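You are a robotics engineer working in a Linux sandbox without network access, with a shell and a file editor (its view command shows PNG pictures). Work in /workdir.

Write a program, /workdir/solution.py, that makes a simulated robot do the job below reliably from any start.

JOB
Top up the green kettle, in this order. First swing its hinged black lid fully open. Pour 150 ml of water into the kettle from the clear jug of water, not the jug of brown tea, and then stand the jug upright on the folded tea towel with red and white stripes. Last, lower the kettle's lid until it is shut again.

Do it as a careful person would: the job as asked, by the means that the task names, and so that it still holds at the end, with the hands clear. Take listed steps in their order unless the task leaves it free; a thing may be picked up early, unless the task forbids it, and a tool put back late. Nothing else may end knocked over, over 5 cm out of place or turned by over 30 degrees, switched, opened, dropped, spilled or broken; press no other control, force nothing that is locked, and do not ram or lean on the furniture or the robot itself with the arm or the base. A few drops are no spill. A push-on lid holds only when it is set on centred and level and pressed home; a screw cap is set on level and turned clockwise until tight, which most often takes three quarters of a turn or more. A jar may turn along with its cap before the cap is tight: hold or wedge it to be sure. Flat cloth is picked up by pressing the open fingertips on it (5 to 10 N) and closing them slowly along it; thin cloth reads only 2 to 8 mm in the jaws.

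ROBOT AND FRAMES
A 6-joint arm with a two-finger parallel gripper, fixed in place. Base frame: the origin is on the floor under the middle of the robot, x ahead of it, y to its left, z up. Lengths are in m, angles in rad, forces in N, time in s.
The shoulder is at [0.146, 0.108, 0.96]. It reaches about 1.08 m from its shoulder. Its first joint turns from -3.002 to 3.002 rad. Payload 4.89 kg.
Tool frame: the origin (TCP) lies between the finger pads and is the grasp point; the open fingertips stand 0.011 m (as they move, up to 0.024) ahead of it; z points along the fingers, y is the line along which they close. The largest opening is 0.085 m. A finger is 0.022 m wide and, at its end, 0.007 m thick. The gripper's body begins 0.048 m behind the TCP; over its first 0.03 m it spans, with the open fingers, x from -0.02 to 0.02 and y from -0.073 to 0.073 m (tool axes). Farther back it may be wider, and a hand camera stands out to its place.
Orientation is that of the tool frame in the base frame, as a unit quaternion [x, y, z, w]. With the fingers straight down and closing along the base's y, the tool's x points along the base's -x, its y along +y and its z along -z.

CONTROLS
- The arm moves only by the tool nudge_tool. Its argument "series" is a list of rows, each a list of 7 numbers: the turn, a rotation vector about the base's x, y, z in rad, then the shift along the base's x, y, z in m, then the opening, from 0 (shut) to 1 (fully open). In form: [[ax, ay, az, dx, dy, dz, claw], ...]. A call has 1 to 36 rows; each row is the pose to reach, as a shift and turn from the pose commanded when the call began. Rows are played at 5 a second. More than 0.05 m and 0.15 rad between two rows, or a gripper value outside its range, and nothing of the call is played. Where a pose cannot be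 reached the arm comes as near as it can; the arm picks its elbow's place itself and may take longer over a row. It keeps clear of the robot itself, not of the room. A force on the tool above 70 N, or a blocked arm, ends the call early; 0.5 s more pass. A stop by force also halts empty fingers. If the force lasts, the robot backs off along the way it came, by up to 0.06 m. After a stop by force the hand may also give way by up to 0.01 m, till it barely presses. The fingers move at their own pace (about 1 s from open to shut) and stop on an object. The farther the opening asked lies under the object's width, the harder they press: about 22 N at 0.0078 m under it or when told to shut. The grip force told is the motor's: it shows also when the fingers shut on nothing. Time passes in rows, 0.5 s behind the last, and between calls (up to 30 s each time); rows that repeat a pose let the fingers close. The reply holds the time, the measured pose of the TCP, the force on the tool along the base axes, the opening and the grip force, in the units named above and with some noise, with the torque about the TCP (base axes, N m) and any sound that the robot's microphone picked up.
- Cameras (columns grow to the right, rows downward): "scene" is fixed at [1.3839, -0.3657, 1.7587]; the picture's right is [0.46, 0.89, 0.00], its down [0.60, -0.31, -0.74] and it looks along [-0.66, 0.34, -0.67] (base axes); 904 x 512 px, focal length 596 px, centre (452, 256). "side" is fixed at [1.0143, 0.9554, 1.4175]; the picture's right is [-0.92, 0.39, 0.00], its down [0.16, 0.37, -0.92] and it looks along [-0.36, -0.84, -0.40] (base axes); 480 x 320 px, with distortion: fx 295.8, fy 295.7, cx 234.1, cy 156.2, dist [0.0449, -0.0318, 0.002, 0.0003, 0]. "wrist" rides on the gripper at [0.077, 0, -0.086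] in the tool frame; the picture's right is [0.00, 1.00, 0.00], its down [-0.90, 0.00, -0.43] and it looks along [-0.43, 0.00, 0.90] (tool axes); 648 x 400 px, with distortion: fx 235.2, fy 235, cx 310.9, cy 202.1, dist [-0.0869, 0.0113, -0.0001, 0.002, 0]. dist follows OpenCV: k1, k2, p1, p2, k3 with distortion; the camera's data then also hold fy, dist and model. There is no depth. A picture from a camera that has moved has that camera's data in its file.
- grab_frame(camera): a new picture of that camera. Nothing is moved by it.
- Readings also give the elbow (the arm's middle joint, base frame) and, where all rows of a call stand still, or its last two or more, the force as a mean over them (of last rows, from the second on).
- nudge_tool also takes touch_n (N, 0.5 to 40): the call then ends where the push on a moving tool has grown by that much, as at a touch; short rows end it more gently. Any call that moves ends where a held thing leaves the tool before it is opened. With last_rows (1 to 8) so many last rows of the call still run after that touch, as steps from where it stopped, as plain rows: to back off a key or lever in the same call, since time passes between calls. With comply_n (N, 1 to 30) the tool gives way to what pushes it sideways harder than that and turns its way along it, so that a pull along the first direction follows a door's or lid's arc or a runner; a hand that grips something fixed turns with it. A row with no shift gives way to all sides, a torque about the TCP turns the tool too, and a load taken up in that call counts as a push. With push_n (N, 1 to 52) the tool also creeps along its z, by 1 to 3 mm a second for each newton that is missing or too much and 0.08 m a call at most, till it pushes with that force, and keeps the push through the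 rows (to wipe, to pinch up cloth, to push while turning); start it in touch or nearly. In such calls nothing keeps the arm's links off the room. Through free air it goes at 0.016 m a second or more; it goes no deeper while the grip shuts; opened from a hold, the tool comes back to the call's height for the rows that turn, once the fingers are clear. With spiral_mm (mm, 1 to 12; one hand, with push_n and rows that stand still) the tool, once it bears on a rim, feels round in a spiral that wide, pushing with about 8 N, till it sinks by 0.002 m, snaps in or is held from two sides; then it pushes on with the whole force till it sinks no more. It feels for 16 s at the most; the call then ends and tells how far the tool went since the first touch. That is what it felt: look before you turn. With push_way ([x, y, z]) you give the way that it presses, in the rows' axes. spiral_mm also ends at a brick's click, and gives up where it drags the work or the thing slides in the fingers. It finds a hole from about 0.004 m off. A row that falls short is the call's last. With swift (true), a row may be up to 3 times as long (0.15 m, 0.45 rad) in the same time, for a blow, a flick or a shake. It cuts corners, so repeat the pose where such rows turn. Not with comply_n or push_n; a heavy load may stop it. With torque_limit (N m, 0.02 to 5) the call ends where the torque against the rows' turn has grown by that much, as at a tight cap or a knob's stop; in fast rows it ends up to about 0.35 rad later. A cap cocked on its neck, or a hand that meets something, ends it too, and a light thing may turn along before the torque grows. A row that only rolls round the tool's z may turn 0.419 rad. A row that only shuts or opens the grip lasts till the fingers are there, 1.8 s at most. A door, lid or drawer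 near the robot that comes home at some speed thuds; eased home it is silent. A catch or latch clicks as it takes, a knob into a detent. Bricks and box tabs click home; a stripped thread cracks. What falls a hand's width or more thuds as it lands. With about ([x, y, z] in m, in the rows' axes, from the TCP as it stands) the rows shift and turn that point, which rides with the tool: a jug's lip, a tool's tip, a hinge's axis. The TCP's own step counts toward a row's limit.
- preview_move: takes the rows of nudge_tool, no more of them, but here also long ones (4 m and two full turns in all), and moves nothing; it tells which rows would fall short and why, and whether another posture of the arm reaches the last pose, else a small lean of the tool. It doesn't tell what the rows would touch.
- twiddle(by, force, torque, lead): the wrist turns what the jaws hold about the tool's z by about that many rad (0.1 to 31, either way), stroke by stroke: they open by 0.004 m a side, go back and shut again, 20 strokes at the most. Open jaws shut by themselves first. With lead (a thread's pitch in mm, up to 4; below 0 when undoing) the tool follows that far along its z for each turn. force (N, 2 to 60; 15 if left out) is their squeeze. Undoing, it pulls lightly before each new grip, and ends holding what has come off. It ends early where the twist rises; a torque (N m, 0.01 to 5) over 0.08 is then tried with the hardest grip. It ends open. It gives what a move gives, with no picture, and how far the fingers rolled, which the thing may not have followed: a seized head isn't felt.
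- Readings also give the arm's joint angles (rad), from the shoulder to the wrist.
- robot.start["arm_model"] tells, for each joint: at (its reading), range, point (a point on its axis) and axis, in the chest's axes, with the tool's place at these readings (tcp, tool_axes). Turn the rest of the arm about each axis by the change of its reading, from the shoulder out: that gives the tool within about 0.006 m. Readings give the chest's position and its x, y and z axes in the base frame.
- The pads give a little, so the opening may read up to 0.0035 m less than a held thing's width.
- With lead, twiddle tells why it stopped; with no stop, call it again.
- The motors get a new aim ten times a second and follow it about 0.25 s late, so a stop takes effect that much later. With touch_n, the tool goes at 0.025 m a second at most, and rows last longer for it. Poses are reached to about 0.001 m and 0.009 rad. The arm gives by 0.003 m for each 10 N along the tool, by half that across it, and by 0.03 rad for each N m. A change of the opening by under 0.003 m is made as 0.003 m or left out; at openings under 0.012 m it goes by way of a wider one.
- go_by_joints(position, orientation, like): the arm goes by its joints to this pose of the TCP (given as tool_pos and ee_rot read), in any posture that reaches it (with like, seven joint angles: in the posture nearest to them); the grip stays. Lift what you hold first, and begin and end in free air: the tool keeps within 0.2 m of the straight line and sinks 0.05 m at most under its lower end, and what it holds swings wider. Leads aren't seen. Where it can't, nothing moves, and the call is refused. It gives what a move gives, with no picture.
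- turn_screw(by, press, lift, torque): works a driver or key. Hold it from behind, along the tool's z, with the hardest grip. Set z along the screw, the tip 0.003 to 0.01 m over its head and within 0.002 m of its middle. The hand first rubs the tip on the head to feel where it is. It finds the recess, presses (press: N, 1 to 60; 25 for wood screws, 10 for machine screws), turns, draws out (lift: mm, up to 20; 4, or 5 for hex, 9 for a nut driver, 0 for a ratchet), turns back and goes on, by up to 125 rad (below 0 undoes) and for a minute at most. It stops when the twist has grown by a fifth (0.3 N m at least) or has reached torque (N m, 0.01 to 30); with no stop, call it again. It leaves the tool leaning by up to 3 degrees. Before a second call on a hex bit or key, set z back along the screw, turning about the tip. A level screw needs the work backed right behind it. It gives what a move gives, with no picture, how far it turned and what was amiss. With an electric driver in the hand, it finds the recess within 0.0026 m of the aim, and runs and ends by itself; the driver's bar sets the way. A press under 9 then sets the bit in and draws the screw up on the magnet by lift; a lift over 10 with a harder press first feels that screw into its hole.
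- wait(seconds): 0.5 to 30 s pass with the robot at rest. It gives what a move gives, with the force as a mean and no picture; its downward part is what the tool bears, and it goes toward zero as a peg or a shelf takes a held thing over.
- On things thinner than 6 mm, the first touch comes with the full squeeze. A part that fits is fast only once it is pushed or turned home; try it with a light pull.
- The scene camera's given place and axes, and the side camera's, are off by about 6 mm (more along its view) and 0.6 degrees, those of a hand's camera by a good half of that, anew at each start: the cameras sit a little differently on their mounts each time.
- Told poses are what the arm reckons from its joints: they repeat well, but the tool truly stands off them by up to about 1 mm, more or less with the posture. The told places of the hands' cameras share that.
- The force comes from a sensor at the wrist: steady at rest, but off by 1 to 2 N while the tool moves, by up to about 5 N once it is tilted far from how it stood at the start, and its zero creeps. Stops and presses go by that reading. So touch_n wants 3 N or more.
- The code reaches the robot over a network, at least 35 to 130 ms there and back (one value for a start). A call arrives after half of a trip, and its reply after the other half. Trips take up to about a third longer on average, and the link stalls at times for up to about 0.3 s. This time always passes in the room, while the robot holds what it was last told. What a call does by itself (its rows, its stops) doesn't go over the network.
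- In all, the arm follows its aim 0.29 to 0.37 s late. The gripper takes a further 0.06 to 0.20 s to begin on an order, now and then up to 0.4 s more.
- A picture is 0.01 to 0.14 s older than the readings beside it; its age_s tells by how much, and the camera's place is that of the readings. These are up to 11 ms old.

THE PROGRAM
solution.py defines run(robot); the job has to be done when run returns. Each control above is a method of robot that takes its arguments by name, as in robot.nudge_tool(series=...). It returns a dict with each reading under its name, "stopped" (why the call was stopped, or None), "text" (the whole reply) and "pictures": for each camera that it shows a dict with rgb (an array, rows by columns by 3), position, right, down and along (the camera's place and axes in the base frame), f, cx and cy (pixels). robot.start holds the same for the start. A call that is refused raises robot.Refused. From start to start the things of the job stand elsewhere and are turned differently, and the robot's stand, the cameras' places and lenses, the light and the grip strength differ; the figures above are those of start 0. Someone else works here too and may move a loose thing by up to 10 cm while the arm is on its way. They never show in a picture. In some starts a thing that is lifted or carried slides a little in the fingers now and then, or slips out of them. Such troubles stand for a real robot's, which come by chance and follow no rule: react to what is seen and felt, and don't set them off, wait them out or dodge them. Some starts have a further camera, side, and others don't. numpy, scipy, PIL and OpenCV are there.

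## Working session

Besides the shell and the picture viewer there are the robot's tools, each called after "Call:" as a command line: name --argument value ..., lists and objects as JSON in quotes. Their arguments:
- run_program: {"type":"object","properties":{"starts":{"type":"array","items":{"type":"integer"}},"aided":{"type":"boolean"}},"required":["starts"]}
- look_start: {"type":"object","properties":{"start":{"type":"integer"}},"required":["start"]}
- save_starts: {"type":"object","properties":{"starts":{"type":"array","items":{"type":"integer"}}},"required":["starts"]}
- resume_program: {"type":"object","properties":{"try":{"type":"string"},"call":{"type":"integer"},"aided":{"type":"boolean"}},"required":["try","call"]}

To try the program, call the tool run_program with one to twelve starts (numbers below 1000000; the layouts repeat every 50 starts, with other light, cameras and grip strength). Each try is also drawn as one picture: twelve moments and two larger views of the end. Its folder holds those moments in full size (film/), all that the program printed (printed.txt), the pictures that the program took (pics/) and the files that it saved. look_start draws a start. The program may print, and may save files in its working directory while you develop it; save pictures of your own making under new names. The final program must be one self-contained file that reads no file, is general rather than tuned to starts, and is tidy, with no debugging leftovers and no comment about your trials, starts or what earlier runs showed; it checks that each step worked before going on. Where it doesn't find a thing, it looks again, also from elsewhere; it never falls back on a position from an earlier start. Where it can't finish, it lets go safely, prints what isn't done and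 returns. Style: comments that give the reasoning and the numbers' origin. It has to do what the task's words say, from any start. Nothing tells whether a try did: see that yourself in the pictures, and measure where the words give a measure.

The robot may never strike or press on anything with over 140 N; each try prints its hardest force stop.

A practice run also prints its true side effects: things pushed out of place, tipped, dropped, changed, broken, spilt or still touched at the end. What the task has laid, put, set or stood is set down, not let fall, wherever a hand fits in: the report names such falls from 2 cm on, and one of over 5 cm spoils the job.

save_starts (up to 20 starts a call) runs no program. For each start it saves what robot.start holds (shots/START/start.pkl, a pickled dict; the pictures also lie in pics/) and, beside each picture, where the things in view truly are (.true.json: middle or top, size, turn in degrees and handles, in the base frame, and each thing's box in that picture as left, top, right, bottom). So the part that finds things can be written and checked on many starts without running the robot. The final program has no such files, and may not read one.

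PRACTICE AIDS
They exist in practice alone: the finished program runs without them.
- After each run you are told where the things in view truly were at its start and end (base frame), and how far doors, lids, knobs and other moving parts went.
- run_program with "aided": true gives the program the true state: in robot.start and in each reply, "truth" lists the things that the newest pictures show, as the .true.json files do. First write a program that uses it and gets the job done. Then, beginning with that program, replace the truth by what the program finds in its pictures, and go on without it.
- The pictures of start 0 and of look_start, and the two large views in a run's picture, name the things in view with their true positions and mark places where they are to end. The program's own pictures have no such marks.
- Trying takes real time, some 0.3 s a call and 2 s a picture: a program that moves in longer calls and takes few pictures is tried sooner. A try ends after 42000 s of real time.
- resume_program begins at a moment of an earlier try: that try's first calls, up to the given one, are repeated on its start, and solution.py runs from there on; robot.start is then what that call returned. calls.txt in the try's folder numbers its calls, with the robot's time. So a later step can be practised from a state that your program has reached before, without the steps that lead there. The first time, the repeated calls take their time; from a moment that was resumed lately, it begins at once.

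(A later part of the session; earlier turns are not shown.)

```bash
cd /workdir && cat src/p0* src/p1* src/p2* src/p3*
```

```text
"""Top up the green kettle: open its lid, pour in 150 ml, stand the jug on the towel, shut the lid.

The kettle and the jug are located by fitting their outlines to the camera pictures. The jug is
wider than the jaws and swivels in a pinch on its round handle, so it is held by its wall, at the
rim, and poured over the opposite side. The wrist's force reading wanders by as much as 150 ml
weigh, so the amount is measured from the water line in the jug.

Poses are 4 x 4 matrices in the base frame; lengths are in m, angles in rad and volumes in ml.
"""
import itertools
from dataclasses import dataclass, replace

import cv2
import numpy as np
from scipy.ndimage import maximum_filter
from scipy.optimize import brentq
from scipy.spatial.transform import Rotation

DEG = np.pi / 180
AMOUNT = 150.0
COUNTER = 0.87      # height of the worktop; the fits may correct it by a few mm
X, Y, Z = np.eye(3)


class Setback(Exception):
    """A step did not work out. Its caller looks again and retries, or gives up."""


# ---------------------------------------------------------------------------------------------
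# Geometry. Everything here also works on stacks of vectors and poses.
# ---------------------------------------------------------------------------------------------

def length(v):
    return np.linalg.norm(v, axis=-1)


def unit(v):
    return v / np.maximum(length(v), 1e-12)[..., None]


def vector(x, y, z):
    return np.stack(np.broadcast_arrays(x, y, z), -1).astype(float)


def heading(angle):
    return vector(np.cos(angle), np.sin(angle), 0)


def azimuth(v):
    return np.arctan2(v[..., 1], v[..., 0])


def wrap(angle):
    return (angle + np.pi) % (2 * np.pi) - np.pi


def make_pose(axes, origin):
    axes, origin = np.asarray(axes), np.asarray(origin)
    pose = np.zeros(np.broadcast_shapes(axes.shape[:-2], origin.shape[:-1]) + (4, 4))
    pose[..., :3, :3], pose[..., :3, 3], pose[..., 3, 3] = axes, origin, 1
    return pose


def shift(v):
    return make_pose(np.eye(3), v)


def turn(axis, angle=1.0):
    rotvec = np.asarray(angle, float)[..., None] * axis
    axes = Rotation.from_rotvec(rotvec.reshape(-1, 3)).as_matrix()
    return make_pose(axes.reshape(rotvec.shape + (3,)), np.zeros(3))


def place(pose):
    return pose[..., :3, 3]


def moved(pose, by, rotvec=np.zeros(3)):
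    """The pose shifted along, and turned in place about, the base's axes."""
    return make_pose((turn(rotvec) @ pose)[..., :3, :3], place(pose) + by)


def turn_between(a, b):
    return Rotation.from_matrix(b[..., :3, :3] @ np.swapaxes(a[..., :3, :3], -1, -2)).as_rotvec()


def apply(pose, points):
    """Points (n x 3) given in a frame, or in each of a stack of frames, as base-frame points."""
    return np.asarray(points) @ np.swapaxes(pose[..., :3, :3], -1, -2) + place(pose)[..., None, :]


def local(pose, points):
    return (points - place(pose)) @ pose[:3, :3]


def tilt_of(pose):
    return np.arccos(np.clip(pose[..., 2, 2], -1, 1))


def levelled(pose):
    """The pose turned in place, by the shortest way, until its z is up."""
    return moved(pose, 0, unit(np.cross(pose[..., :3, 2], Z)) * tilt_of(pose)[..., None])


def ring(radius, height, count):
    return radius * heading(np.arange(count) * 2 * np.pi / count) + height * Z


def along(corners, count):
    """Evenly spaced points on a polyline."""
    corners = np.asarray(corners, float)
    run = np.r_[0, np.cumsum(length(np.diff(corners, axis=0)))]
    return np.stack([np.interp(np.linspace(0, run[-1], count), run, c) for c in corners.T], -1)


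def cylinder_gap(points, radius, bottom, top):
    """Signed distance of points from an upright solid of revolution."""
    out = length(points[..., :2]) - radius
    over = np.maximum(points[..., 2] - top, bottom - points[..., 2])
    return np.where((out > 0) & (over > 0), np.hypot(out, over), np.maximum(out, over))


def box_gap(points, low, high):
    over = np.maximum(points - high, low - points)
    return length(np.maximum(over, 0)) + np.minimum(over.max(-1), 0)


# ---------------------------------------------------------------------------------------------
# The things. Their sizes are measured from close pictures. A thing's frame has its origin under
# its axis and x toward its handle.
# ---------------------------------------------------------------------------------------------

# What a piece of outline looks like: any step in colour, a step with the bright side inward,
# or a thin bright line.
STEP, BRIGHT_INSIDE, LINE = range(3)


@dataclass
class Edge:
    """A piece of outline. `inside` is a point, or one for each point, on its inner side."""
    name: str
    points: np.ndarray
    inside: np.ndarray
    look: int = STEP


def tube_edges(name, spine, radius, eye, look=STEP):
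    across = radius * unit(np.cross(np.gradient(spine, axis=0), spine - eye))
    return [Edge(name, spine + side * across, spine, look) for side in (1, -1)]


def flank_edges(heights, radii, eye):
    """The two lines along which the sight grazes a slightly tapered upright body."""
    apparent = np.polyval(np.polyfit(heights, radii, 1), eye[2])
    spread = np.arccos(np.clip(apparent / max(length(eye[:2]), 1e-6), -1, 1))
    spine = heights[:, None] * Z
    return [Edge('flank', spine + radii[:, None] * heading(azimuth(eye) + side * spread), spine)
            for side in (1, -1)]


@dataclass(frozen=True)
class Kettle:
    pose: np.ndarray
    state: float = 0.0          # the lid's angle

    RADIUS, MOUTH_RADIUS = 0.066, 0.063
    HEIGHT, BAND = 0.195, 0.135                     # the steel band begins at BAND
    HINGE, OPEN = np.array([0.063, 0, 0.200]), 95 * DEG
    LID_RADIUS, LID_UNDER, LID_TOP = 0.062, -0.003, 0.002       # from the hinge, as is BAR
    BAR = np.array([-0.083, 0, 0.028])              # the middle of the lid's loop handle
    LOOP = BAR + along([(0, -0.022, -0.019), (0, -0.022, -0.0045), (0, -0.0175, 0),
                        (0, 0.0175, 0), (0, 0.022, -0.0045), (0, 0.022, -0.019)], 22)
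    HANDLE = along([(0.071, 0, 0.178), (0.091, 0, 0.176), (0.102, 0, 0.170), (0.1065, 0, 0.157),
                    (0.1065, 0, 0.085), (0.102, 0, 0.073), (0.091, 0, 0.067), (0.072, 0, 0.062)], 28)

    @classmethod
    def radius(cls, height):
        return np.interp(height, [cls.BAND, cls.HEIGHT], [cls.RADIUS, cls.MOUTH_RADIUS])

    def lid_frame(self, angle=None):
        """The lid's frame (origin on the hinge) in the kettle's."""
        return shift(self.HINGE) @ turn(Y, self.state if angle is None else angle)

    def edges(self, eye):
        lid = self.lid_frame()
        disc = lid @ shift(-self.HINGE[0] * X)
        face = self.LID_TOP - 0.0008 if local(lid, eye)[2] > 0 else self.LID_UNDER + 0.0008
        spout = shift([-0.078, 0, 0.193]) @ turn(Y, -47 * DEG)
        heights = np.linspace(0.015, 0.185, 16)
        return [Edge('mouth', ring(0.0623, self.HEIGHT, 72), self.HEIGHT * Z, LINE),
                Edge('band', ring(0.0658, self.BAND, 60), ring(0.0658, 0, 60), BRIGHT_INSIDE),
                Edge('foot', ring(self.RADIUS, 0.003, 48), ring(self.RADIUS, 0.1, 48), BRIGHT_INSIDE),
                Edge('lid', apply(disc, ring(self.LID_RADIUS, face, 60)), place(disc)),
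                Edge('spout', apply(spout, ring(0.0105, 0, 14)), place(spout)),
                *flank_edges(heights, self.radius(heights), eye),
                *tube_edges('loop', apply(lid, self.LOOP), 0.004, eye),
                *tube_edges('handle', self.HANDLE, 0.0086, eye)]

    def solid_gap(self, points):
        on_lid = local(self.lid_frame(), points) + self.HINGE[0] * X
        return np.minimum(cylinder_gap(points, self.radius(points[..., 2]), 0, self.HEIGHT),
                          cylinder_gap(on_lid, self.LID_RADIUS, self.LID_UNDER, self.LID_TOP))

    def hides(self, points, eye):
        steps = np.arange(0.008, 0.16, 0.003)[:, None, None]
        return (self.solid_gap(points + steps * unit(eye - points)) < -0.0008).any(0)

    def gap(self, points):
        """Distance of base-frame points from the kettle, and from the corner behind it on the
        right, where things as tall as it, such as the kitchen roll, are kept."""
        offsets = points - place(self.pose)
        corner = np.maximum(box_gap(offsets, (0.09, -0.5, 0), (0.5, 0.03, 0.2)),
                            0.13 - length(offsets[..., :2]))
        points = local(self.pose, points)
        points[..., 1] = abs(points[..., 1])
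        on_loop = local(self.lid_frame(), points) - self.BAR
        bar = box_gap(on_loop, (-0.004, -0.026, -0.004), (0.004, 0.026, 0.004))
        legs = box_gap(on_loop, (-0.004, 0.018, -0.026), (0.004, 0.026, 0))
        handle = box_gap(points, (0, -0.009, 0.05), (0.115, 0.009, 0.186))
        spout = length(points - [-0.075, 0, 0.190]) - 0.012
        return np.minimum.reduce([self.solid_gap(points), bar, legs, handle, spout, corner])


@dataclass(frozen=True)
class Jug:
    pose: np.ndarray
    state: float = 0.065        # height at which the water's surface crosses the jug's axis

    HEIGHT, FLOOR, WALL = 0.130, 0.004, 0.003
    FOOT_RADIUS, RIM_RADIUS = 0.0428, 0.0519
    TAPER = (RIM_RADIUS - FOOT_RADIUS) / HEIGHT
    HANDLE = along([(0.054, 0, 0.1146), (0.076, 0, 0.112), (0.084, 0, 0.108), (0.087, 0, 0.0995),
                    (0.087, 0, 0.050), (0.084, 0, 0.042), (0.076, 0, 0.038), (0.051, 0, 0.033)], 28)

    @classmethod
    def radius(cls, height):
        return cls.FOOT_RADIUS + cls.TAPER * height

    def edges(self, eye):
        heights = np.linspace(0.008, 0.122, 16)
        return [Edge('rim', ring(self.RIM_RADIUS, self.HEIGHT, 80), self.HEIGHT * Z, BRIGHT_INSIDE),
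                Edge('inner rim', ring(0.0487, self.HEIGHT, 60), ring(0.06, self.HEIGHT, 60),
                     BRIGHT_INSIDE),
                Edge('foot', ring(self.FOOT_RADIUS, 0.0005, 48), ring(self.FOOT_RADIUS, 0.1, 48)),
                *flank_edges(heights, self.radius(heights), eye),
                *tube_edges('handle', self.HANDLE, 0.0051, eye, BRIGHT_INSIDE)]

    def water_lines(self, levels):
        """Where level surfaces that cross the axis at these heights meet the tapered wall."""
        around, up, levels = ring(1, 0, 90), self.pose[2, :3], levels[:, None, None]
        rise = -(around @ up)[:, None] / up[2]
        reach = (self.radius(levels) - self.WALL) / (1 - self.TAPER * rise)
        return reach * (around + rise * Z) + levels * Z

    def body_gap(self, points):
        radius = self.radius(np.clip(points[..., 2], 0, self.HEIGHT))
        return cylinder_gap(points, radius, 0, self.HEIGHT)

    def hides(self, points, eye):
        """The milky wall hides the far side's outline."""
        steps = np.arange(0.008, 0.12, 0.008)[:, None, None]
        return (self.body_gap(points + steps * unit(eye - points)) < -0.0003).any(0)

    def gap(self, points):
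        points = local(self.pose, points)
        handle = box_gap(points, (0, -0.005, 0.028), (0.092, 0.005, 0.12))
        return np.minimum(self.body_gap(points), handle)


def standing(x, y, yaw=0.0):
    return shift([x, y, COUNTER]) @ turn(Z, yaw)


# ---------------------------------------------------------------------------------------------
# The water in the jug
# ---------------------------------------------------------------------------------------------

POISE = 14 * DEG    # a pour begins and ends this far short of the tilt at which water runs out
FLOW = 0.0095       # see outflow


def volume(level, tilt=0.0):
    """What the tilted jug holds below a surface that crosses its axis at this height."""
    heights, layer = np.linspace(Jug.FLOOR, Jug.HEIGHT, 250, endpoint=False, retstep=True)
    radii = Jug.radius(heights + layer / 2) - Jug.WALL
    chord = np.clip((level - heights - layer / 2) / (radii * max(np.tan(tilt), 0.02)), -1, 1)
    return 1e6 * layer * (radii ** 2 * (np.arccos(-chord) + chord * np.sqrt(1 - chord ** 2))).sum()


def capacity(tilt):
    return volume(Jug.HEIGHT - (Jug.RIM_RADIUS - Jug.WALL) * np.tan(tilt), tilt)


def brim_tilt(water):
    """The tilt at which this much water stands at the lip."""
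    return brentq(lambda tilt: capacity(tilt) - np.clip(water, 5, 750), 0, 89.5 * DEG)


def pour_tilts(water, peak):
    """The tilts of a pour, one for each row of 0.2 s. It is brisk, since a trickle clings to the
    jug's wall and runs down beside the kettle."""
    brim = brim_tilt(water)
    lead = brim - POISE * np.array([1, 0.86, 0.68, 0.46, 0.21])
    rise = brim + (peak - brim) * np.array([0.07, 0.38, 0.68, 0.9])
    fall = brim + (peak - brim) * np.array([0.65, 0.25])
    return np.r_[lead, rise, np.full(7, peak), fall, lead[::-1]]


def outflow(water, tilts):
    """What runs out. As over a round weir, the flow goes with the square of what stands above
    the lip. The factor, and the 10 ml that the lip holds back, are fitted to measured pours."""
    left, step = water, 0.025
    times = np.arange(len(tilts)) * 0.2
    for holds in np.interp(np.arange(0, times[-1], step), times, [capacity(t) for t in tilts]):
        left -= step * FLOW * max(left - holds - 10, 0) ** 2
    return water - left


def peak_tilt(water, amount):
    brim = brim_tilt(water)
    peaks = np.linspace(brim, min(brim + 25 * DEG, 88 * DEG), 26)
    return np.interp(amount, [outflow(water, pour_tilts(water, p)) for p in peaks], peaks)


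# ---------------------------------------------------------------------------------------------
# Pictures, and fitting a thing's outline to them
# ---------------------------------------------------------------------------------------------

# Weights for View.hue. Grey has the same GREEN under the room's warm and cool lights.
GREEN, RED, WARM = (-1.6, 2.6, -1), (1, -1, 0), (1, 0, -1)


class View:
    """One picture. `mount` is the correction to the camera's told pose, in its own frame."""

    def __init__(self, picture, opening=None, mount=np.zeros(6)):
        self.picture, self.mount, self.on_wrist = picture, mount, opening is not None
        axes = np.column_stack([picture[k] for k in ('right', 'down', 'along')])
        self.told = make_pose(Rotation.from_matrix(axes).as_matrix(), picture['position'])
        rgb = np.asarray(picture['rgb'], np.float32)
        # Exposure differs between cameras, so the brightest twentieth is scaled to one.
        self.rgb = cv2.GaussianBlur(rgb, (0, 0), 0.7) / max(np.percentile(rgb.mean(2), 95), 1)
        self.rgb = self.rgb.astype(np.float32)
        self.free = np.zeros(rgb.shape[:2], np.float32)
        self.free[4:-4, 4:-4] = 1
        if self.on_wrist:
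            self.mask_fingers(opening)

    def hue(self, weights, blur=1.2):
        """A weighted sum of log red, green and blue, less that of the picture's bright parts."""
        value = np.log(cv2.GaussianBlur(self.rgb, (0, 0), blur) + 0.02) @ np.float32(weights)
        return value - np.median(value[self.rgb.mean(2) > 0.4])

    def mask_fingers(self, opening):
        """Blank out the hand. The corners are read off pictures of the shut and the open hand,
        as columns from the middle and rows."""
        shut = [(-3, 212), (22, 212), (26, 224), (40, 224), (52, 272), (110, 260), (310, 392),
                (310, 400), (0, 400), (0, 335), (-3, 335), (-3, 300)]
        wide = [(78, 226), (104, 226), (116, 248), (126, 256), (156, 280), (212, 286), (292, 392),
                (292, 400), (0, 400), (0, 335), (92, 340), (72, 262)]
        corners = np.array(shut) + (np.array(wide) - shut) * np.clip(opening / 0.085, 0, 1)
        for side in (1, -1):
            outline = corners * [side, 1] + [self.picture['cx'], self.picture['cy'] - 202]
            cv2.fillPoly(self.free, [np.round(outline).astype(np.int32)], 0)

    def mask(self, points):
        """Blank out the convex hull of these points."""
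        pixels = np.clip(self.project(points), -2000, 2000).astype(np.int32)
        cv2.fillConvexPoly(self.free, cv2.convexHull(pixels), 0)

    def camera(self, change=0):
        mount = self.mount + change
        return self.told @ moved(np.eye(4), mount[:3], mount[3:])

    def project(self, points, change=0):
        picture, points = self.picture, local(self.camera(change), points)
        # Beyond these bounds a point is far outside the picture, where the lens model folds back.
        depth = np.maximum(points[..., 2], np.maximum(length(points[..., :2]) / 2.2, 1e-6))
        x, y = points[..., 0] / depth, points[..., 1] / depth
        k1, k2, p1, p2, k3 = picture.get('dist', np.zeros(5))
        r2 = np.minimum(x * x + y * y, 2.2 * (picture['cx'] / picture['f']) ** 2)
        radial = 1 + r2 * (k1 + r2 * (k2 + r2 * k3))
        u = x * radial + 2 * p1 * x * y + p2 * (r2 + 2 * x * x)
        v = y * radial + 2 * p2 * x * y + p1 * (r2 + 2 * y * y)
        return np.stack([picture['cx'] - 0.5 + picture['f'] * u,
                         picture['cy'] - 0.5 + picture.get('fy', picture['f']) * v], -1)


def sample(image, pixels):
    """Interpolated values of an image at an array of pixels; zero outside of it."""
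    flat = pixels.reshape(-1, 2).astype(np.float32)
    padded = np.resize(flat, (len(flat) // 1024 + 1, 1024, 2))      # remap limits a map's sides
    values = cv2.remap(image, padded, None, cv2.INTER_LINEAR).reshape((-1,) + image.shape[2:])
    return values[:len(flat)].reshape(pixels.shape[:-1] + image.shape[2:])


def outline_pixels(thing, view, change=0):
    edges = thing.edges(local(thing.pose, place(view.camera())))
    return view.project(apply(thing.pose, np.concatenate([e.points for e in edges])), change)


class Match:
    """The picture's edges that lie within `reach` pixels across a thing's expected outline."""

    FAINT = 0.018       # a step of this share of white is about twice the grain

    def __init__(self, thing, view, reach, parts=None):
        eye = local(thing.pose, place(view.camera()))
        edges = thing.edges(eye)
        points = np.concatenate([e.points for e in edges])
        sizes = [len(e.points) for e in edges]
        names = np.repeat([e.name for e in edges], sizes)
        ahead = np.concatenate([e.points + 0.1 * np.gradient(e.points, axis=0) for e in edges])
        inner = np.concatenate([e.points + 0.05 * (e.inside - e.points) for e in edges])
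        pixels, ahead, inner = view.project(apply(thing.pose, np.stack([points, ahead, inner])))
        used = sample(view.free, pixels) > 0.99
        if parts:
            used &= np.isin(names, parts)
        used[used] = ~thing.hides(points[used], eye)
        self.used, self.names, self.points, self.pixels = used, names[used], points[used], pixels[used]
        tangents = unit(ahead - pixels)[used]
        normals = tangents[:, ::-1] * [1, -1]
        outward = np.where((normals * (pixels - inner)[used]).sum(1) < 0, -1, 1)
        self.normals = normals * outward[:, None]
        looks = np.repeat([e.look for e in edges], sizes)[used]
        self.offsets, self.strengths = self.find_edges(view, tangents, looks, reach)

    def find_edges(self, view, tangents, looks, reach):
        across = np.arange(-reach - 3, reach + 3.1, 0.5)
        lines = self.pixels[:, None] + across[:, None] * self.normals[:, None]
        beside = np.array([-2, -0.7, 0.7, 2])[:, None, None, None] * tangents[:, None]
        colour = sample(view.rgb, lines + beside).mean(0)       # the mean tames the grain
        step = colour[:, 3:-7] - colour[:, 7:-3]
        middle = colour[:, 5:-5]
        line = np.minimum(middle - colour[:, :-10], middle - colour[:, 10:])[..., 1]
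        response = np.choose(looks[:, None], [length(step) / 3 ** 0.5, step.mean(-1), line / 2])
        before, here, after = response[:, :-2], response[:, 1:-1], response[:, 2:]
        peak = (here > before) & (here >= after) & (here > 0)
        peak &= sample(view.free, lines[:, 6:-6]) > 0.99
        between = 0.25 * (after - before) / np.maximum(2 * here - before - after, 1e-9)
        return (across[6:-6] + np.where(peak, between, 0),
                peak * here ** 2 / (here ** 2 + self.FAINT ** 2))

    def votes(self, spread, expected=0.0):
        away = self.offsets - np.asarray(expected)[..., None]
        return self.strengths * np.exp(-0.5 * (away / spread) ** 2)

    def hits(self, spread=1.2):
        """For each outline point, from 0 to 1, how well the picture bears it out."""
        return self.votes(spread).max(1)


def support(thing, views, parts=None, spread=1.2):
    """The mean of the hits, and the number of outline points in sight."""
    hits = np.concatenate([Match(thing, v, 2.5 * spread, parts).hits(spread) for v in views])
    return hits.sum() / max(len(hits), 1), len(hits)


def nudged(thing, change):
    return replace(thing, pose=moved(thing.pose, change[:3], change[3:6]),
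                   state=thing.state + change[6])


def fit(thing, views, play, reaches=(8, 4, 3), parts=None, mount_play=(0,) * 6):
    """Move a thing until its outline lies on the pictures' edges.

    `play` is the expected error of its shift (3), turn (3) and state, and `mount_play` that of
    the wrist camera's mount, which is then corrected in the views. Zero holds a value fixed.
    """
    play = np.r_[play, mount_play]
    free = np.flatnonzero(play)
    total = np.zeros(13)
    for reach in reaches:
        matches = [Match(thing, view, reach, parts) for view in views]
        slopes = []
        for view, match in zip(views, matches):
            moves = [outline_pixels(nudged(thing, probe), view, probe[7:])[match.used]
                     for probe in 1e-5 * np.eye(13)[free]]
            slopes.append(((moves - match.pixels) * match.normals).sum(-1).T / 1e-5)
        change = np.zeros(13)
        # Each point is drawn to the edges near it, while "near" narrows to a pixel.
        for spread in np.geomspace(reach / 1.7, max(reach / 6, 0.7), 8):
            stiffness = np.diag(play[free] ** -2.0)
            pull = -stiffness @ total[free]
            for match, slope in zip(matches, slopes):
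                votes = match.votes(spread, slope @ change[free])
                votes /= (votes.sum(1, keepdims=True) + 0.3) * (2 * spread) ** 2
                stiffness = stiffness + slope.T @ (slope * votes.sum(1, keepdims=True))
                pull = pull + slope.T @ (votes * match.offsets).sum(1)
            change[free] = np.linalg.solve(stiffness, pull)
        thing, total = nudged(thing, change), total + change
        for view in views:
            view.mount = view.mount + change[7:]
    return thing


def fit_in_hand(jug, view, pinch):
    """The jug as it hangs from this point of its wall, where it may have slid down or swivelled,
    and how well the picture bears that out. The clear jug has too many edges for `fit` to find
    the right ones from afar, so many slips are tried at random, and again around the best."""
    parts = ('rim', 'flank', 'foot')
    pivot = moved(jug.pose, pinch - place(jug.pose)) @ turn(Z, azimuth(local(jug.pose, pinch)))
    match, random = Match(jug, view, 1, parts), np.random.default_rng(0)
    scatter = np.array([0.001, 0.003, 0.008, 0.1, 0.07, 0.08])
    slips = np.array([[0, 0, -0.008, 0, 0, 0]])
    for scale, width in [(1, 5), (0.45, 4), (0.25, 3), (0.12, 2)]:
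        slips = np.resize(slips, (2500, 6)) + scale * scatter * random.normal(size=(2500, 6))
        poses = pivot @ turn(slips[:, 3:]) @ shift(slips[:, :3]) @ np.linalg.inv(pivot) @ jug.pose
        pixels = view.project(apply(poses, match.points))
        step = length(sample(view.rgb, pixels + width * match.normals)
                      - sample(view.rgb, pixels - width * match.normals))
        score = np.where(sample(view.free, pixels) > 0.99, step / (step + 0.06), 0.4).mean(1)
        best = np.argsort(-score)[:100]
        slips = slips[best]
    fits = [fit(replace(jug, pose=pose), [view], [0.003] * 3 + [0.03] * 3 + [0], (7, 4, 3),
                parts + ('inner rim',)) for pose in [jug.pose, *poses[best[:50:10]]]]
    shares = [support(fitted, [view], parts)[0] for fitted in fits]
    chosen = 0 if shares[0] > max(shares) - 0.04 else np.argmax(shares)
    # The round outline says nothing about a turn about its axis, so the handle stays where it was.
    pose = fits[chosen].pose
    twist = turn_between(jug.pose, pose) @ pose[:3, 2]
    return replace(jug, pose=pose @ turn(Z, -twist)), shares[chosen]


def water_level(jug, view):
    """The water's height on the jug's axis, from the line on the far wall, or None if none shows.
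    Water may look brighter or darker than the dry wall, but is always 0.04 to 0.08 greener."""
    levels = np.arange(0.008, 0.12, 0.0004)
    lines, eye = jug.water_lines(levels), local(jug.pose, place(view.camera()))
    in_mouth = lines + (eye - lines) * ((Jug.HEIGHT - lines) / (eye - lines))[..., 2:]
    pixels = view.project(apply(jug.pose, lines))
    tangents = unit(np.roll(pixels, 1, axis=1) - np.roll(pixels, -1, axis=1))
    probes = (pixels + np.array([-3, -2, -1, 1, 2, 3])[:, None, None, None, None]
              * tangents[..., ::-1] * [1, -1] + np.array([-1, 1])[:, None, None, None] * tangents)
    seen = ((length(in_mouth[..., :2]) < Jug.RIM_RADIUS - 0.007)
            & (sample(view.free, probes).min((0, 1)) > 0.99))
    green = sample(view.hue(GREEN, 0.3), probes).mean(1)
    steps = np.clip(green[:3].mean(0) - green[3:].mean(0), -0.1, 0.1)
    score = (steps * seen).sum(1) / (seen.sum(1) + 8)
    if score.max() < 0.015:
        return None
    weights = np.maximum(score - 0.6 * score.max(), 0) * (abs(levels - levels[score.argmax()]) < 0.008)
    return np.average(levels, weights=weights)
```

```bash
cd /workdir && cat src/p4* src/p5*
```

```text
# ---------------------------------------------------------------------------------------------
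# Finding the things anywhere on the worktop
# ---------------------------------------------------------------------------------------------

ROUND_PARTS = ('mouth', 'band', 'foot', 'flank', 'rim')
TURNING_PARTS = ('handle', 'spout', 'loop', 'lid', 'mouth')
TOWEL_SIDE, TOWEL_THICKNESS = 0.16, 0.017


def worktop(cell, height=0.0):
    """A grid over the part of the worktop that the arm can reach, and a little more."""
    x, y = np.meshgrid(np.arange(0.4, 1.15, cell), np.arange(-0.75, 0.85, cell), indexing='ij')
    return vector(x, y, COUNTER + height)


def ramp(values, zero, one):
    return np.clip((values - zero) / (one - zero), 0, 1).astype(np.float32)


def patch(radii, angles, heights):
    """Points around an upright axis, in a frame whose x points toward the camera."""
    r, a, h = (v.ravel() for v in np.meshgrid(radii, np.array(angles) * DEG, heights))
    return r[:, None] * heading(a) + h[:, None] * Z


def kettle_colours(view):
    """Where the picture has the kettle's sage green (about 0.4; leaves and the food box have over
    1), the points that should have it, and those that should not."""
    green = view.hue(GREEN)
    return (ramp(green, 0.15, 0.28) * ramp(green, 0.9, 0.65) * ramp(view.rgb[..., 1], 0.12, 0.22),
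            patch([0.066], range(-60, 61, 24), [0.02, 0.055, 0.09, 0.12]),
            np.concatenate([patch([0.08], [-85, 85], [0.03, 0.07, 0.11]),
                            patch([0.08], range(-60, 61, 30), [0]),
                            patch([0.066], range(-60, 61, 20), [0.152])]))


def jug_colours(view):
    """The same for the jug of water, which is pale grey. Tea reddens its wall by about 0.1."""
    pale = (ramp(view.rgb.mean(2), 0.25, 0.5) * ramp(abs(view.hue(GREEN)), 0.25, 0.12)
            * ramp(view.hue(WARM), 0.2, 0.05) * ramp(view.hue(RED), 0.08, 0.03))
    return (pale, np.concatenate([patch([0.037], range(-90, 91, 45), [0.012, 0.05, 0.09]),
                                  ring(0.04, Jug.HEIGHT, 8)]),
            np.concatenate([patch([0.06], [-90, 90], [0.03, 0.06, 0.09]),
                            patch([0.055], range(-75, 76, 30), [0]),
                            patch([0.064], range(90, 271, 30), [Jug.HEIGHT])]))


def likely_spots(views, colours, count):
    spots = worktop(0.008)
    total, weight = 0, 0.5
    for view in views:
        image, *patches = colours(view)
        frames = shift(spots) @ turn(Z, azimuth(place(view.camera()) - spots))
        means, seen = [], 1 if view.on_wrist else 0.5       # the arm may hide a fixed camera's view
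        for points in patches:
            pixels = view.project(apply(frames, points))
            free = sample(view.free, pixels)
            means.append((sample(image, pixels) * free).sum(-1) / (free.sum(-1) + 1e-3))
            seen = seen * free.mean(-1)
        total, weight = total + seen * (means[0] - means[1]), weight + seen
    score = total / weight
    peaks = (score == maximum_filter(score, 7)) & (score > max(0.2, 0.6 * score.max()))
    return spots[peaks][np.argsort(-score[peaks])[:count]]


def oriented(thing, views, trust=0):
    """The thing centred in the views, with the turn and the lid angle that they bear out best.
    It is centred in each view by itself, since the cameras disagree by up to 2 cm. Its present
    turn has a head start of `trust` outline points."""
    copies = [fit(thing, [v], [0.012, 0.012, 0, 0, 0, 0, 0], (12, 7, 3), ROUND_PARTS) for v in views]

    def score(yaw, state):
        total = trust * (abs(wrap(yaw - azimuth(thing.pose[:3, 0]))) < 7 * DEG)
        for copy, view in zip(copies, views):
            guess = type(thing)(shift(place(copy.pose)) @ turn(Z, yaw), state)
            match = Match(guess, view, 3, TURNING_PARTS)
            # Chance alone gives about 0.35 on the mottled worktop. The mouth's bright rim counts
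            # double, or a shut lid's outline, which runs beside it, would explain it as well.
            weights = np.where(match.names == 'mouth', 2, 1) * (1 if view.on_wrist else 0.5)
            total += (match.hits(1.5) - 0.35) @ weights
        return total

    def best_yaw(state):
        return max(np.arange(0, 360, 3) * DEG, key=lambda yaw: score(yaw, state))

    yaw, state = best_yaw(thing.state), thing.state
    if isinstance(thing, Kettle):
        state = max(np.linspace(0, Kettle.OPEN, 49), key=lambda angle: score(yaw, angle))
        if abs(state - thing.state) > 5 * DEG:
            yaw = best_yaw(state)
    weights = [(1 if v.on_wrist else 0.1) * np.prod(support(c, [v], ROUND_PARTS)) ** 2 + 1e-9
               for c, v in zip(copies, views)]
    spot = np.average([place(c.pose) for c in copies], 0, weights)
    return type(thing)(shift(spot) @ turn(Z, yaw), state)


def find(kind, views, state=0.0):
    """The kettle or the jug of water, to about 1 cm, or None."""
    def score(spot):
        found = []
        for view in views:
            thing = fit(kind(shift(spot)), [view], [0.012, 0.012, 0, 0, 0, 0, 0], parts=ROUND_PARTS)
            share, count = support(thing, [view], ROUND_PARTS)
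            found.append((share, min(count, 60) * (1 if view.on_wrist else 0.3)))
        shares, weights = np.array(found).T
        return shares @ weights / (weights.sum() + 2)

    spots = likely_spots(views, kettle_colours if kind is Kettle else jug_colours, 5)
    scores = [score(spot) for spot in spots]
    if max(scores, default=0) < 0.55:
        return None
    return oriented(kind(shift(spots[np.argmax(scores)]), state), views)


def find_towel(views):
    """The middle of the top of the towel with red stripes, or None."""
    cell = 0.004
    spots = worktop(cell, TOWEL_THICKNESS / 2)
    votes, weight = 0, 1e-3
    for view in views:
        pixels = view.project(spots)
        # Brown and orange things are as much redder than green, but have far less blue.
        red = ramp(view.hue((1, -2, 1), 0.5), 0.25, 0.45) * ramp(view.rgb[..., 0], 0.2, 0.3)
        seen = (sample(view.free, pixels) > 0.99) * (1 if view.on_wrist else 0.15)
        # Closing over 3.6 cm fills in the white stripes.
        cloth = cv2.morphologyEx(sample(red * view.free, pixels), cv2.MORPH_CLOSE,
                                 cv2.getStructuringElement(cv2.MORPH_ELLIPSE, (9, 9)))
        votes, weight = votes + seen * (2 * cloth - 1), weight + seen
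    votes = (votes / np.maximum(weight, 0.3)).astype(np.float32)
    grid = cell * vector(*np.meshgrid(np.arange(-31, 32), np.arange(-31, 32), indexing='ij'), 0)
    squares = [ramp(abs(local(turn(Z, yaw * DEG), grid)).max(-1) - TOWEL_SIDE / 2, cell, -cell)
               for yaw in range(0, 90, 4)]
    score = np.max([cv2.filter2D(votes, -1, square / square.sum()) for square in squares], 0)
    if score.max() < 0.3:
        return None
    return spots[score > score.max() - 0.01].mean(0) + TOWEL_THICKNESS / 2 * Z


# ---------------------------------------------------------------------------------------------
# The arm: its kinematics, the room that it needs, and its moves
# ---------------------------------------------------------------------------------------------

WIDE = 0.085        # the jaws' largest opening
ASTRIDE = 0.036     # the opening with which the jaws go over the jug's wall
TIP = 0.024         # how far nearly shut fingertips stand ahead of the TCP
FINGER = 0.007      # a fingertip's thickness


class Kinematics:
    """Closed-form kinematics for the posture that the arm starts in: elbow up, wrist outward."""

    def __init__(self, model):
        joints = [i for i, (low, high) in enumerate(model['range']) if high > low]
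        self.limits = np.array(model['range'])[joints]
        points, axes = np.array(model['point'])[joints], np.array(model['axis'])[joints]
        self.upper, self.fore = length(np.cross(np.diff(points[1:4], axis=0), axes[1]))
        self.offset = (points[4] - points[0]) @ axes[1]
        self.wrist = abs((points[5] - points[3]) @ axes[4])
        self.hand = abs((model['tcp'] - points[4]) @ axes[5])
        self.base = points[0] + model['chest']

    def forward(self, joints):
        pan, lift, elbow, bend, swivel, roll = np.moveaxis(joints, -1, 0)[..., None]
        out, side = heading(pan[..., 0]), heading(pan[..., 0] + np.pi / 2)
        link = np.cos(lift + elbow - bend) * out - np.sin(lift + elbow - bend) * Z
        z = np.cos(swivel) * side + np.sin(swivel) * np.cross(side, link)
        x = -np.cos(roll) * link - np.sin(roll) * np.cross(z, link)
        tcp = (self.base + self.offset * side + self.wrist * link + self.hand * z
               + self.upper * (np.sin(lift) * out + np.cos(lift) * Z)
               + self.fore * (np.sin(lift + elbow) * out + np.cos(lift + elbow) * Z))
        return make_pose(np.stack([x, np.cross(z, x), z], -1), tcp)

    def inverse(self, pose):
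        """Joint angles; where the pose is out of reach the elbow comes out straight."""
        x, z = pose[..., :3, 0], pose[..., :3, 2]
        centre = place(pose) - self.hand * z - self.base
        pan = azimuth(centre) - np.arcsin(np.minimum(self.offset / length(centre[..., :2]), 1))
        out, side = heading(pan), heading(pan + np.pi / 2)
        link = unit(np.cross(z, side))
        end = centre - self.wrist * link
        u, v = (end * out).sum(-1), end[..., 2]
        cosine = (u * u + v * v - self.upper ** 2 - self.fore ** 2) / (2 * self.upper * self.fore)
        elbow = np.arccos(np.clip(cosine, -1, 1))
        lift = np.arctan2(u, v) - np.arctan2(self.fore * np.sin(elbow),
                                             self.upper + self.fore * np.cos(elbow))
        bend = lift + elbow + np.arctan2(link[..., 2], (link * out).sum(-1))
        swivel = np.arccos(np.clip((z * side).sum(-1), -1, 1))
        roll = np.arctan2(-(x * np.cross(z, link)).sum(-1), -(x * link).sum(-1))
        return np.stack([pan, lift, elbow, bend, swivel, roll], -1)

    def allows(self, joints):
        """Whether postures keep off the joints' ends, a straight elbow and a straight wrist.
        By preview_move, the hand meets the forearm from a swivel of 2.6 to 2.9 on."""
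        inside = (joints > self.limits[:, 0] + 0.1) & (joints < self.limits[:, 1] - 0.1)
        elbow, swivel, roll = joints[..., 2], joints[..., 4], joints[..., 5]
        return (inside.all(-1) & (elbow > 0.25)
                & (swivel > 0.25) & (swivel < 2.9 - 0.45 * abs(np.sin(roll))))

    def follows(self, poses):
        """Whether the tool can pass through these closely spaced poses in one sweep."""
        joints = self.inverse(poses)
        return (self.allows(joints).all(-1)
                & (abs(np.diff(joints, axis=-2)) < 0.6).all((-1, -2)))

    def inward(self, pose):
        return -heading(azimuth(place(pose) - self.base))

    def strain(self, poses):
        """A cost that grows from 0 to 1 as the elbow comes near straight on this path."""
        return np.clip(1 - self.inverse(poses)[..., 2].min(-1), 0, 1) ** 2


def hand_spheres(opening):
    """Spheres (x, y, z, radius) in the tool frame that cover the hand, its camera and the wrist."""
    half, tip = opening / 2, np.interp(opening, [0.02, 0.05, WIDE], [TIP, 0.021, 0.011])
    spheres = [(0, 0, -0.095, 0.042), (0, 0, -0.14, 0.045), (0, 0, -0.19, 0.05),
               (0, 0, -0.25, 0.065), (0.083, 0, -0.098, 0.023), (0.055, 0, -0.105, 0.015),
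               (0, 0, -0.068, 0.022)]
    for side, edge in itertools.product((1, -1), repeat=2):
        spheres += [(0.0075 * edge, side * (half + 0.0035), tip - back, 0.0037)
                    for back in (0.0035, 0.012, 0.021, 0.03)]
        spheres += [(0.006 * edge, side * (half + 0.008), tip - 0.042, 0.009),
                    (0.007 * edge, side * (half + 0.014), tip - 0.056, 0.013),
                    (0.006 * edge, side * (0.6 * half + 0.028), -0.048, 0.015),
                    (0.004 * edge, side * (0.2 * half + 0.048), -0.068, 0.018)]
    return np.array(spheres)


def load_spheres(held):
    """The same for the hand with a jug whose pose in the tool frame is `held`. The jug may creep
    round its axis in the jaws, so room is kept on both sides of its handle."""
    wall = [ring(Jug.radius(h), h, 20) for h in np.linspace(0, Jug.HEIGHT, 11)]
    handles = apply(turn(Z, [-8 * DEG, 8 * DEG]), Jug.HANDLE[::2])
    points = np.concatenate([*wall, ring(0.025, 0, 10), *handles])
    radii = np.where(length(points[:, :2]) > Jug.RIM_RADIUS + 0.001, 0.005, 0.001)
    return np.concatenate([np.column_stack([apply(held, points), radii]), hand_spheres(0.006)])


def clearance(poses, spheres, things, floor=COUNTER):
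    """For each pose of the tool, the gap between the spheres and the things or a level floor."""
    points = apply(poses, spheres[:, :3])
    gaps = [points[..., 2] - floor] + [thing.gap(points) for thing in things]
    return (np.min(gaps, axis=0) - spheres[:, 3]).min(-1)


def keeps_clear(poses, spheres, things, margins, floor=COUNTER):
    return all(clearance(pose, spheres, things, floor) >= margin
               for pose, margin in zip(poses, np.broadcast_to(margins, len(poses))))


class Arm:
    """The robot's controls, in absolute poses."""

    def __init__(self, robot):
        self.robot, self.reading = robot, robot.start
        self.kinematics = Kinematics({**robot.start['arm_model'],
                                      'chest': robot.start['chest position']})
        self.home = self.measured()
        self.pose = self.home                       # as last commanded; rows count from it
        self.opening = min(self.reading['grip_width'], WIDE)
        self.mount = np.zeros(6)
        self.heard = ''                             # sounds, until somebody clears them
        self.camera = np.linalg.inv(self.pose) @ View(robot.start['pictures']['wrist']).told
        self.fixed_cameras = [name for name in robot.start['pictures'] if name != 'wrist']

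    def measured(self):
        return make_pose(Rotation.from_quat(self.reading['ee_rot']).as_matrix(),
                         self.reading['tool_pos'])

    def joints(self):
        return self.kinematics.inverse(self.pose)

    def width(self):
        return self.reading['grip_width']

    def play(self, poses, **options):
        """Send one row for each pose. Returns whether the tool got to the last one."""
        for first in range(0, len(poses), 36):
            part = np.asarray(poses[first:first + 36])
            rows = np.column_stack([turn_between(self.pose, part), place(part) - place(self.pose),
                                    np.full(len(part), self.opening / WIDE)])
            self.reading = self.robot.nudge_tool(series=rows.tolist(), **options)
            self.heard += self.reading.get('heard') or ''
            actual = self.measured()
            misses = (length(place(part) - place(actual))
                      + 0.15 * length(turn_between(actual, part)))
            if self.reading['stopped'] or 'out of reach' in self.reading['text'] or misses[-1] > 0.02:
                # The commanded pose now lies where the tool got to. The tool's measured turn is
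                # up to 0.009 rad off the commanded one, so it is taken only if the rows turned.
                turned = length(rows[:, :3]).max() > 0.01
                self.pose = actual if turned else make_pose(self.pose[:3, :3], place(actual))
                return False
            self.pose = part[-1]
        return True

    def glide(self, path, speed=0.23, spin=0.7, **options):
        """Follow a path of poses, easing in and out. Returns whether it got to the end."""
        path = np.concatenate([[self.pose], path])
        shifts, turns = np.diff(place(path), axis=0), turn_between(path[:-1], path[1:])
        times = np.cumsum(np.maximum(length(shifts) / speed, length(turns) / spin) + 1e-9)
        count = int(np.ceil(times[-1] / 0.2)) + 3       # rows are played at 5 a second
        pace = np.minimum(np.minimum(np.arange(count) + 1, np.arange(count)[::-1]), 3)
        at = np.interp(np.cumsum(pace) / pace.sum() * times[-1], np.r_[0, times], range(len(path)))
        index = np.minimum(at.astype(int), len(shifts) - 1)
        share = (at - index)[:, None]
        return self.play(moved(path[index], share * shifts[index], share * turns[index]), **options)

    def go(self, path, **options):
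        if not self.glide(path, **options):
            raise Setback(f"a move was cut short ({self.reading['stopped'] or 'out of reach'})")

    def grip(self, opening):
        if abs(opening - self.opening) > 0.001:
            self.opening = opening
            self.play([self.pose])

    def look(self, exact=True):
        """A wrist picture. It is older than its pose, so for an exact one the arm rests first."""
        if exact:
            self.reading = self.robot.wait(seconds=0.5)
        picture = self.robot.grab_frame(camera='wrist')['pictures']['wrist']
        return View(picture, self.width(), self.mount)

    def look_fixed(self):
        return [View(self.robot.grab_frame(camera=name)['pictures'][name])
                for name in self.fixed_cameras]
```

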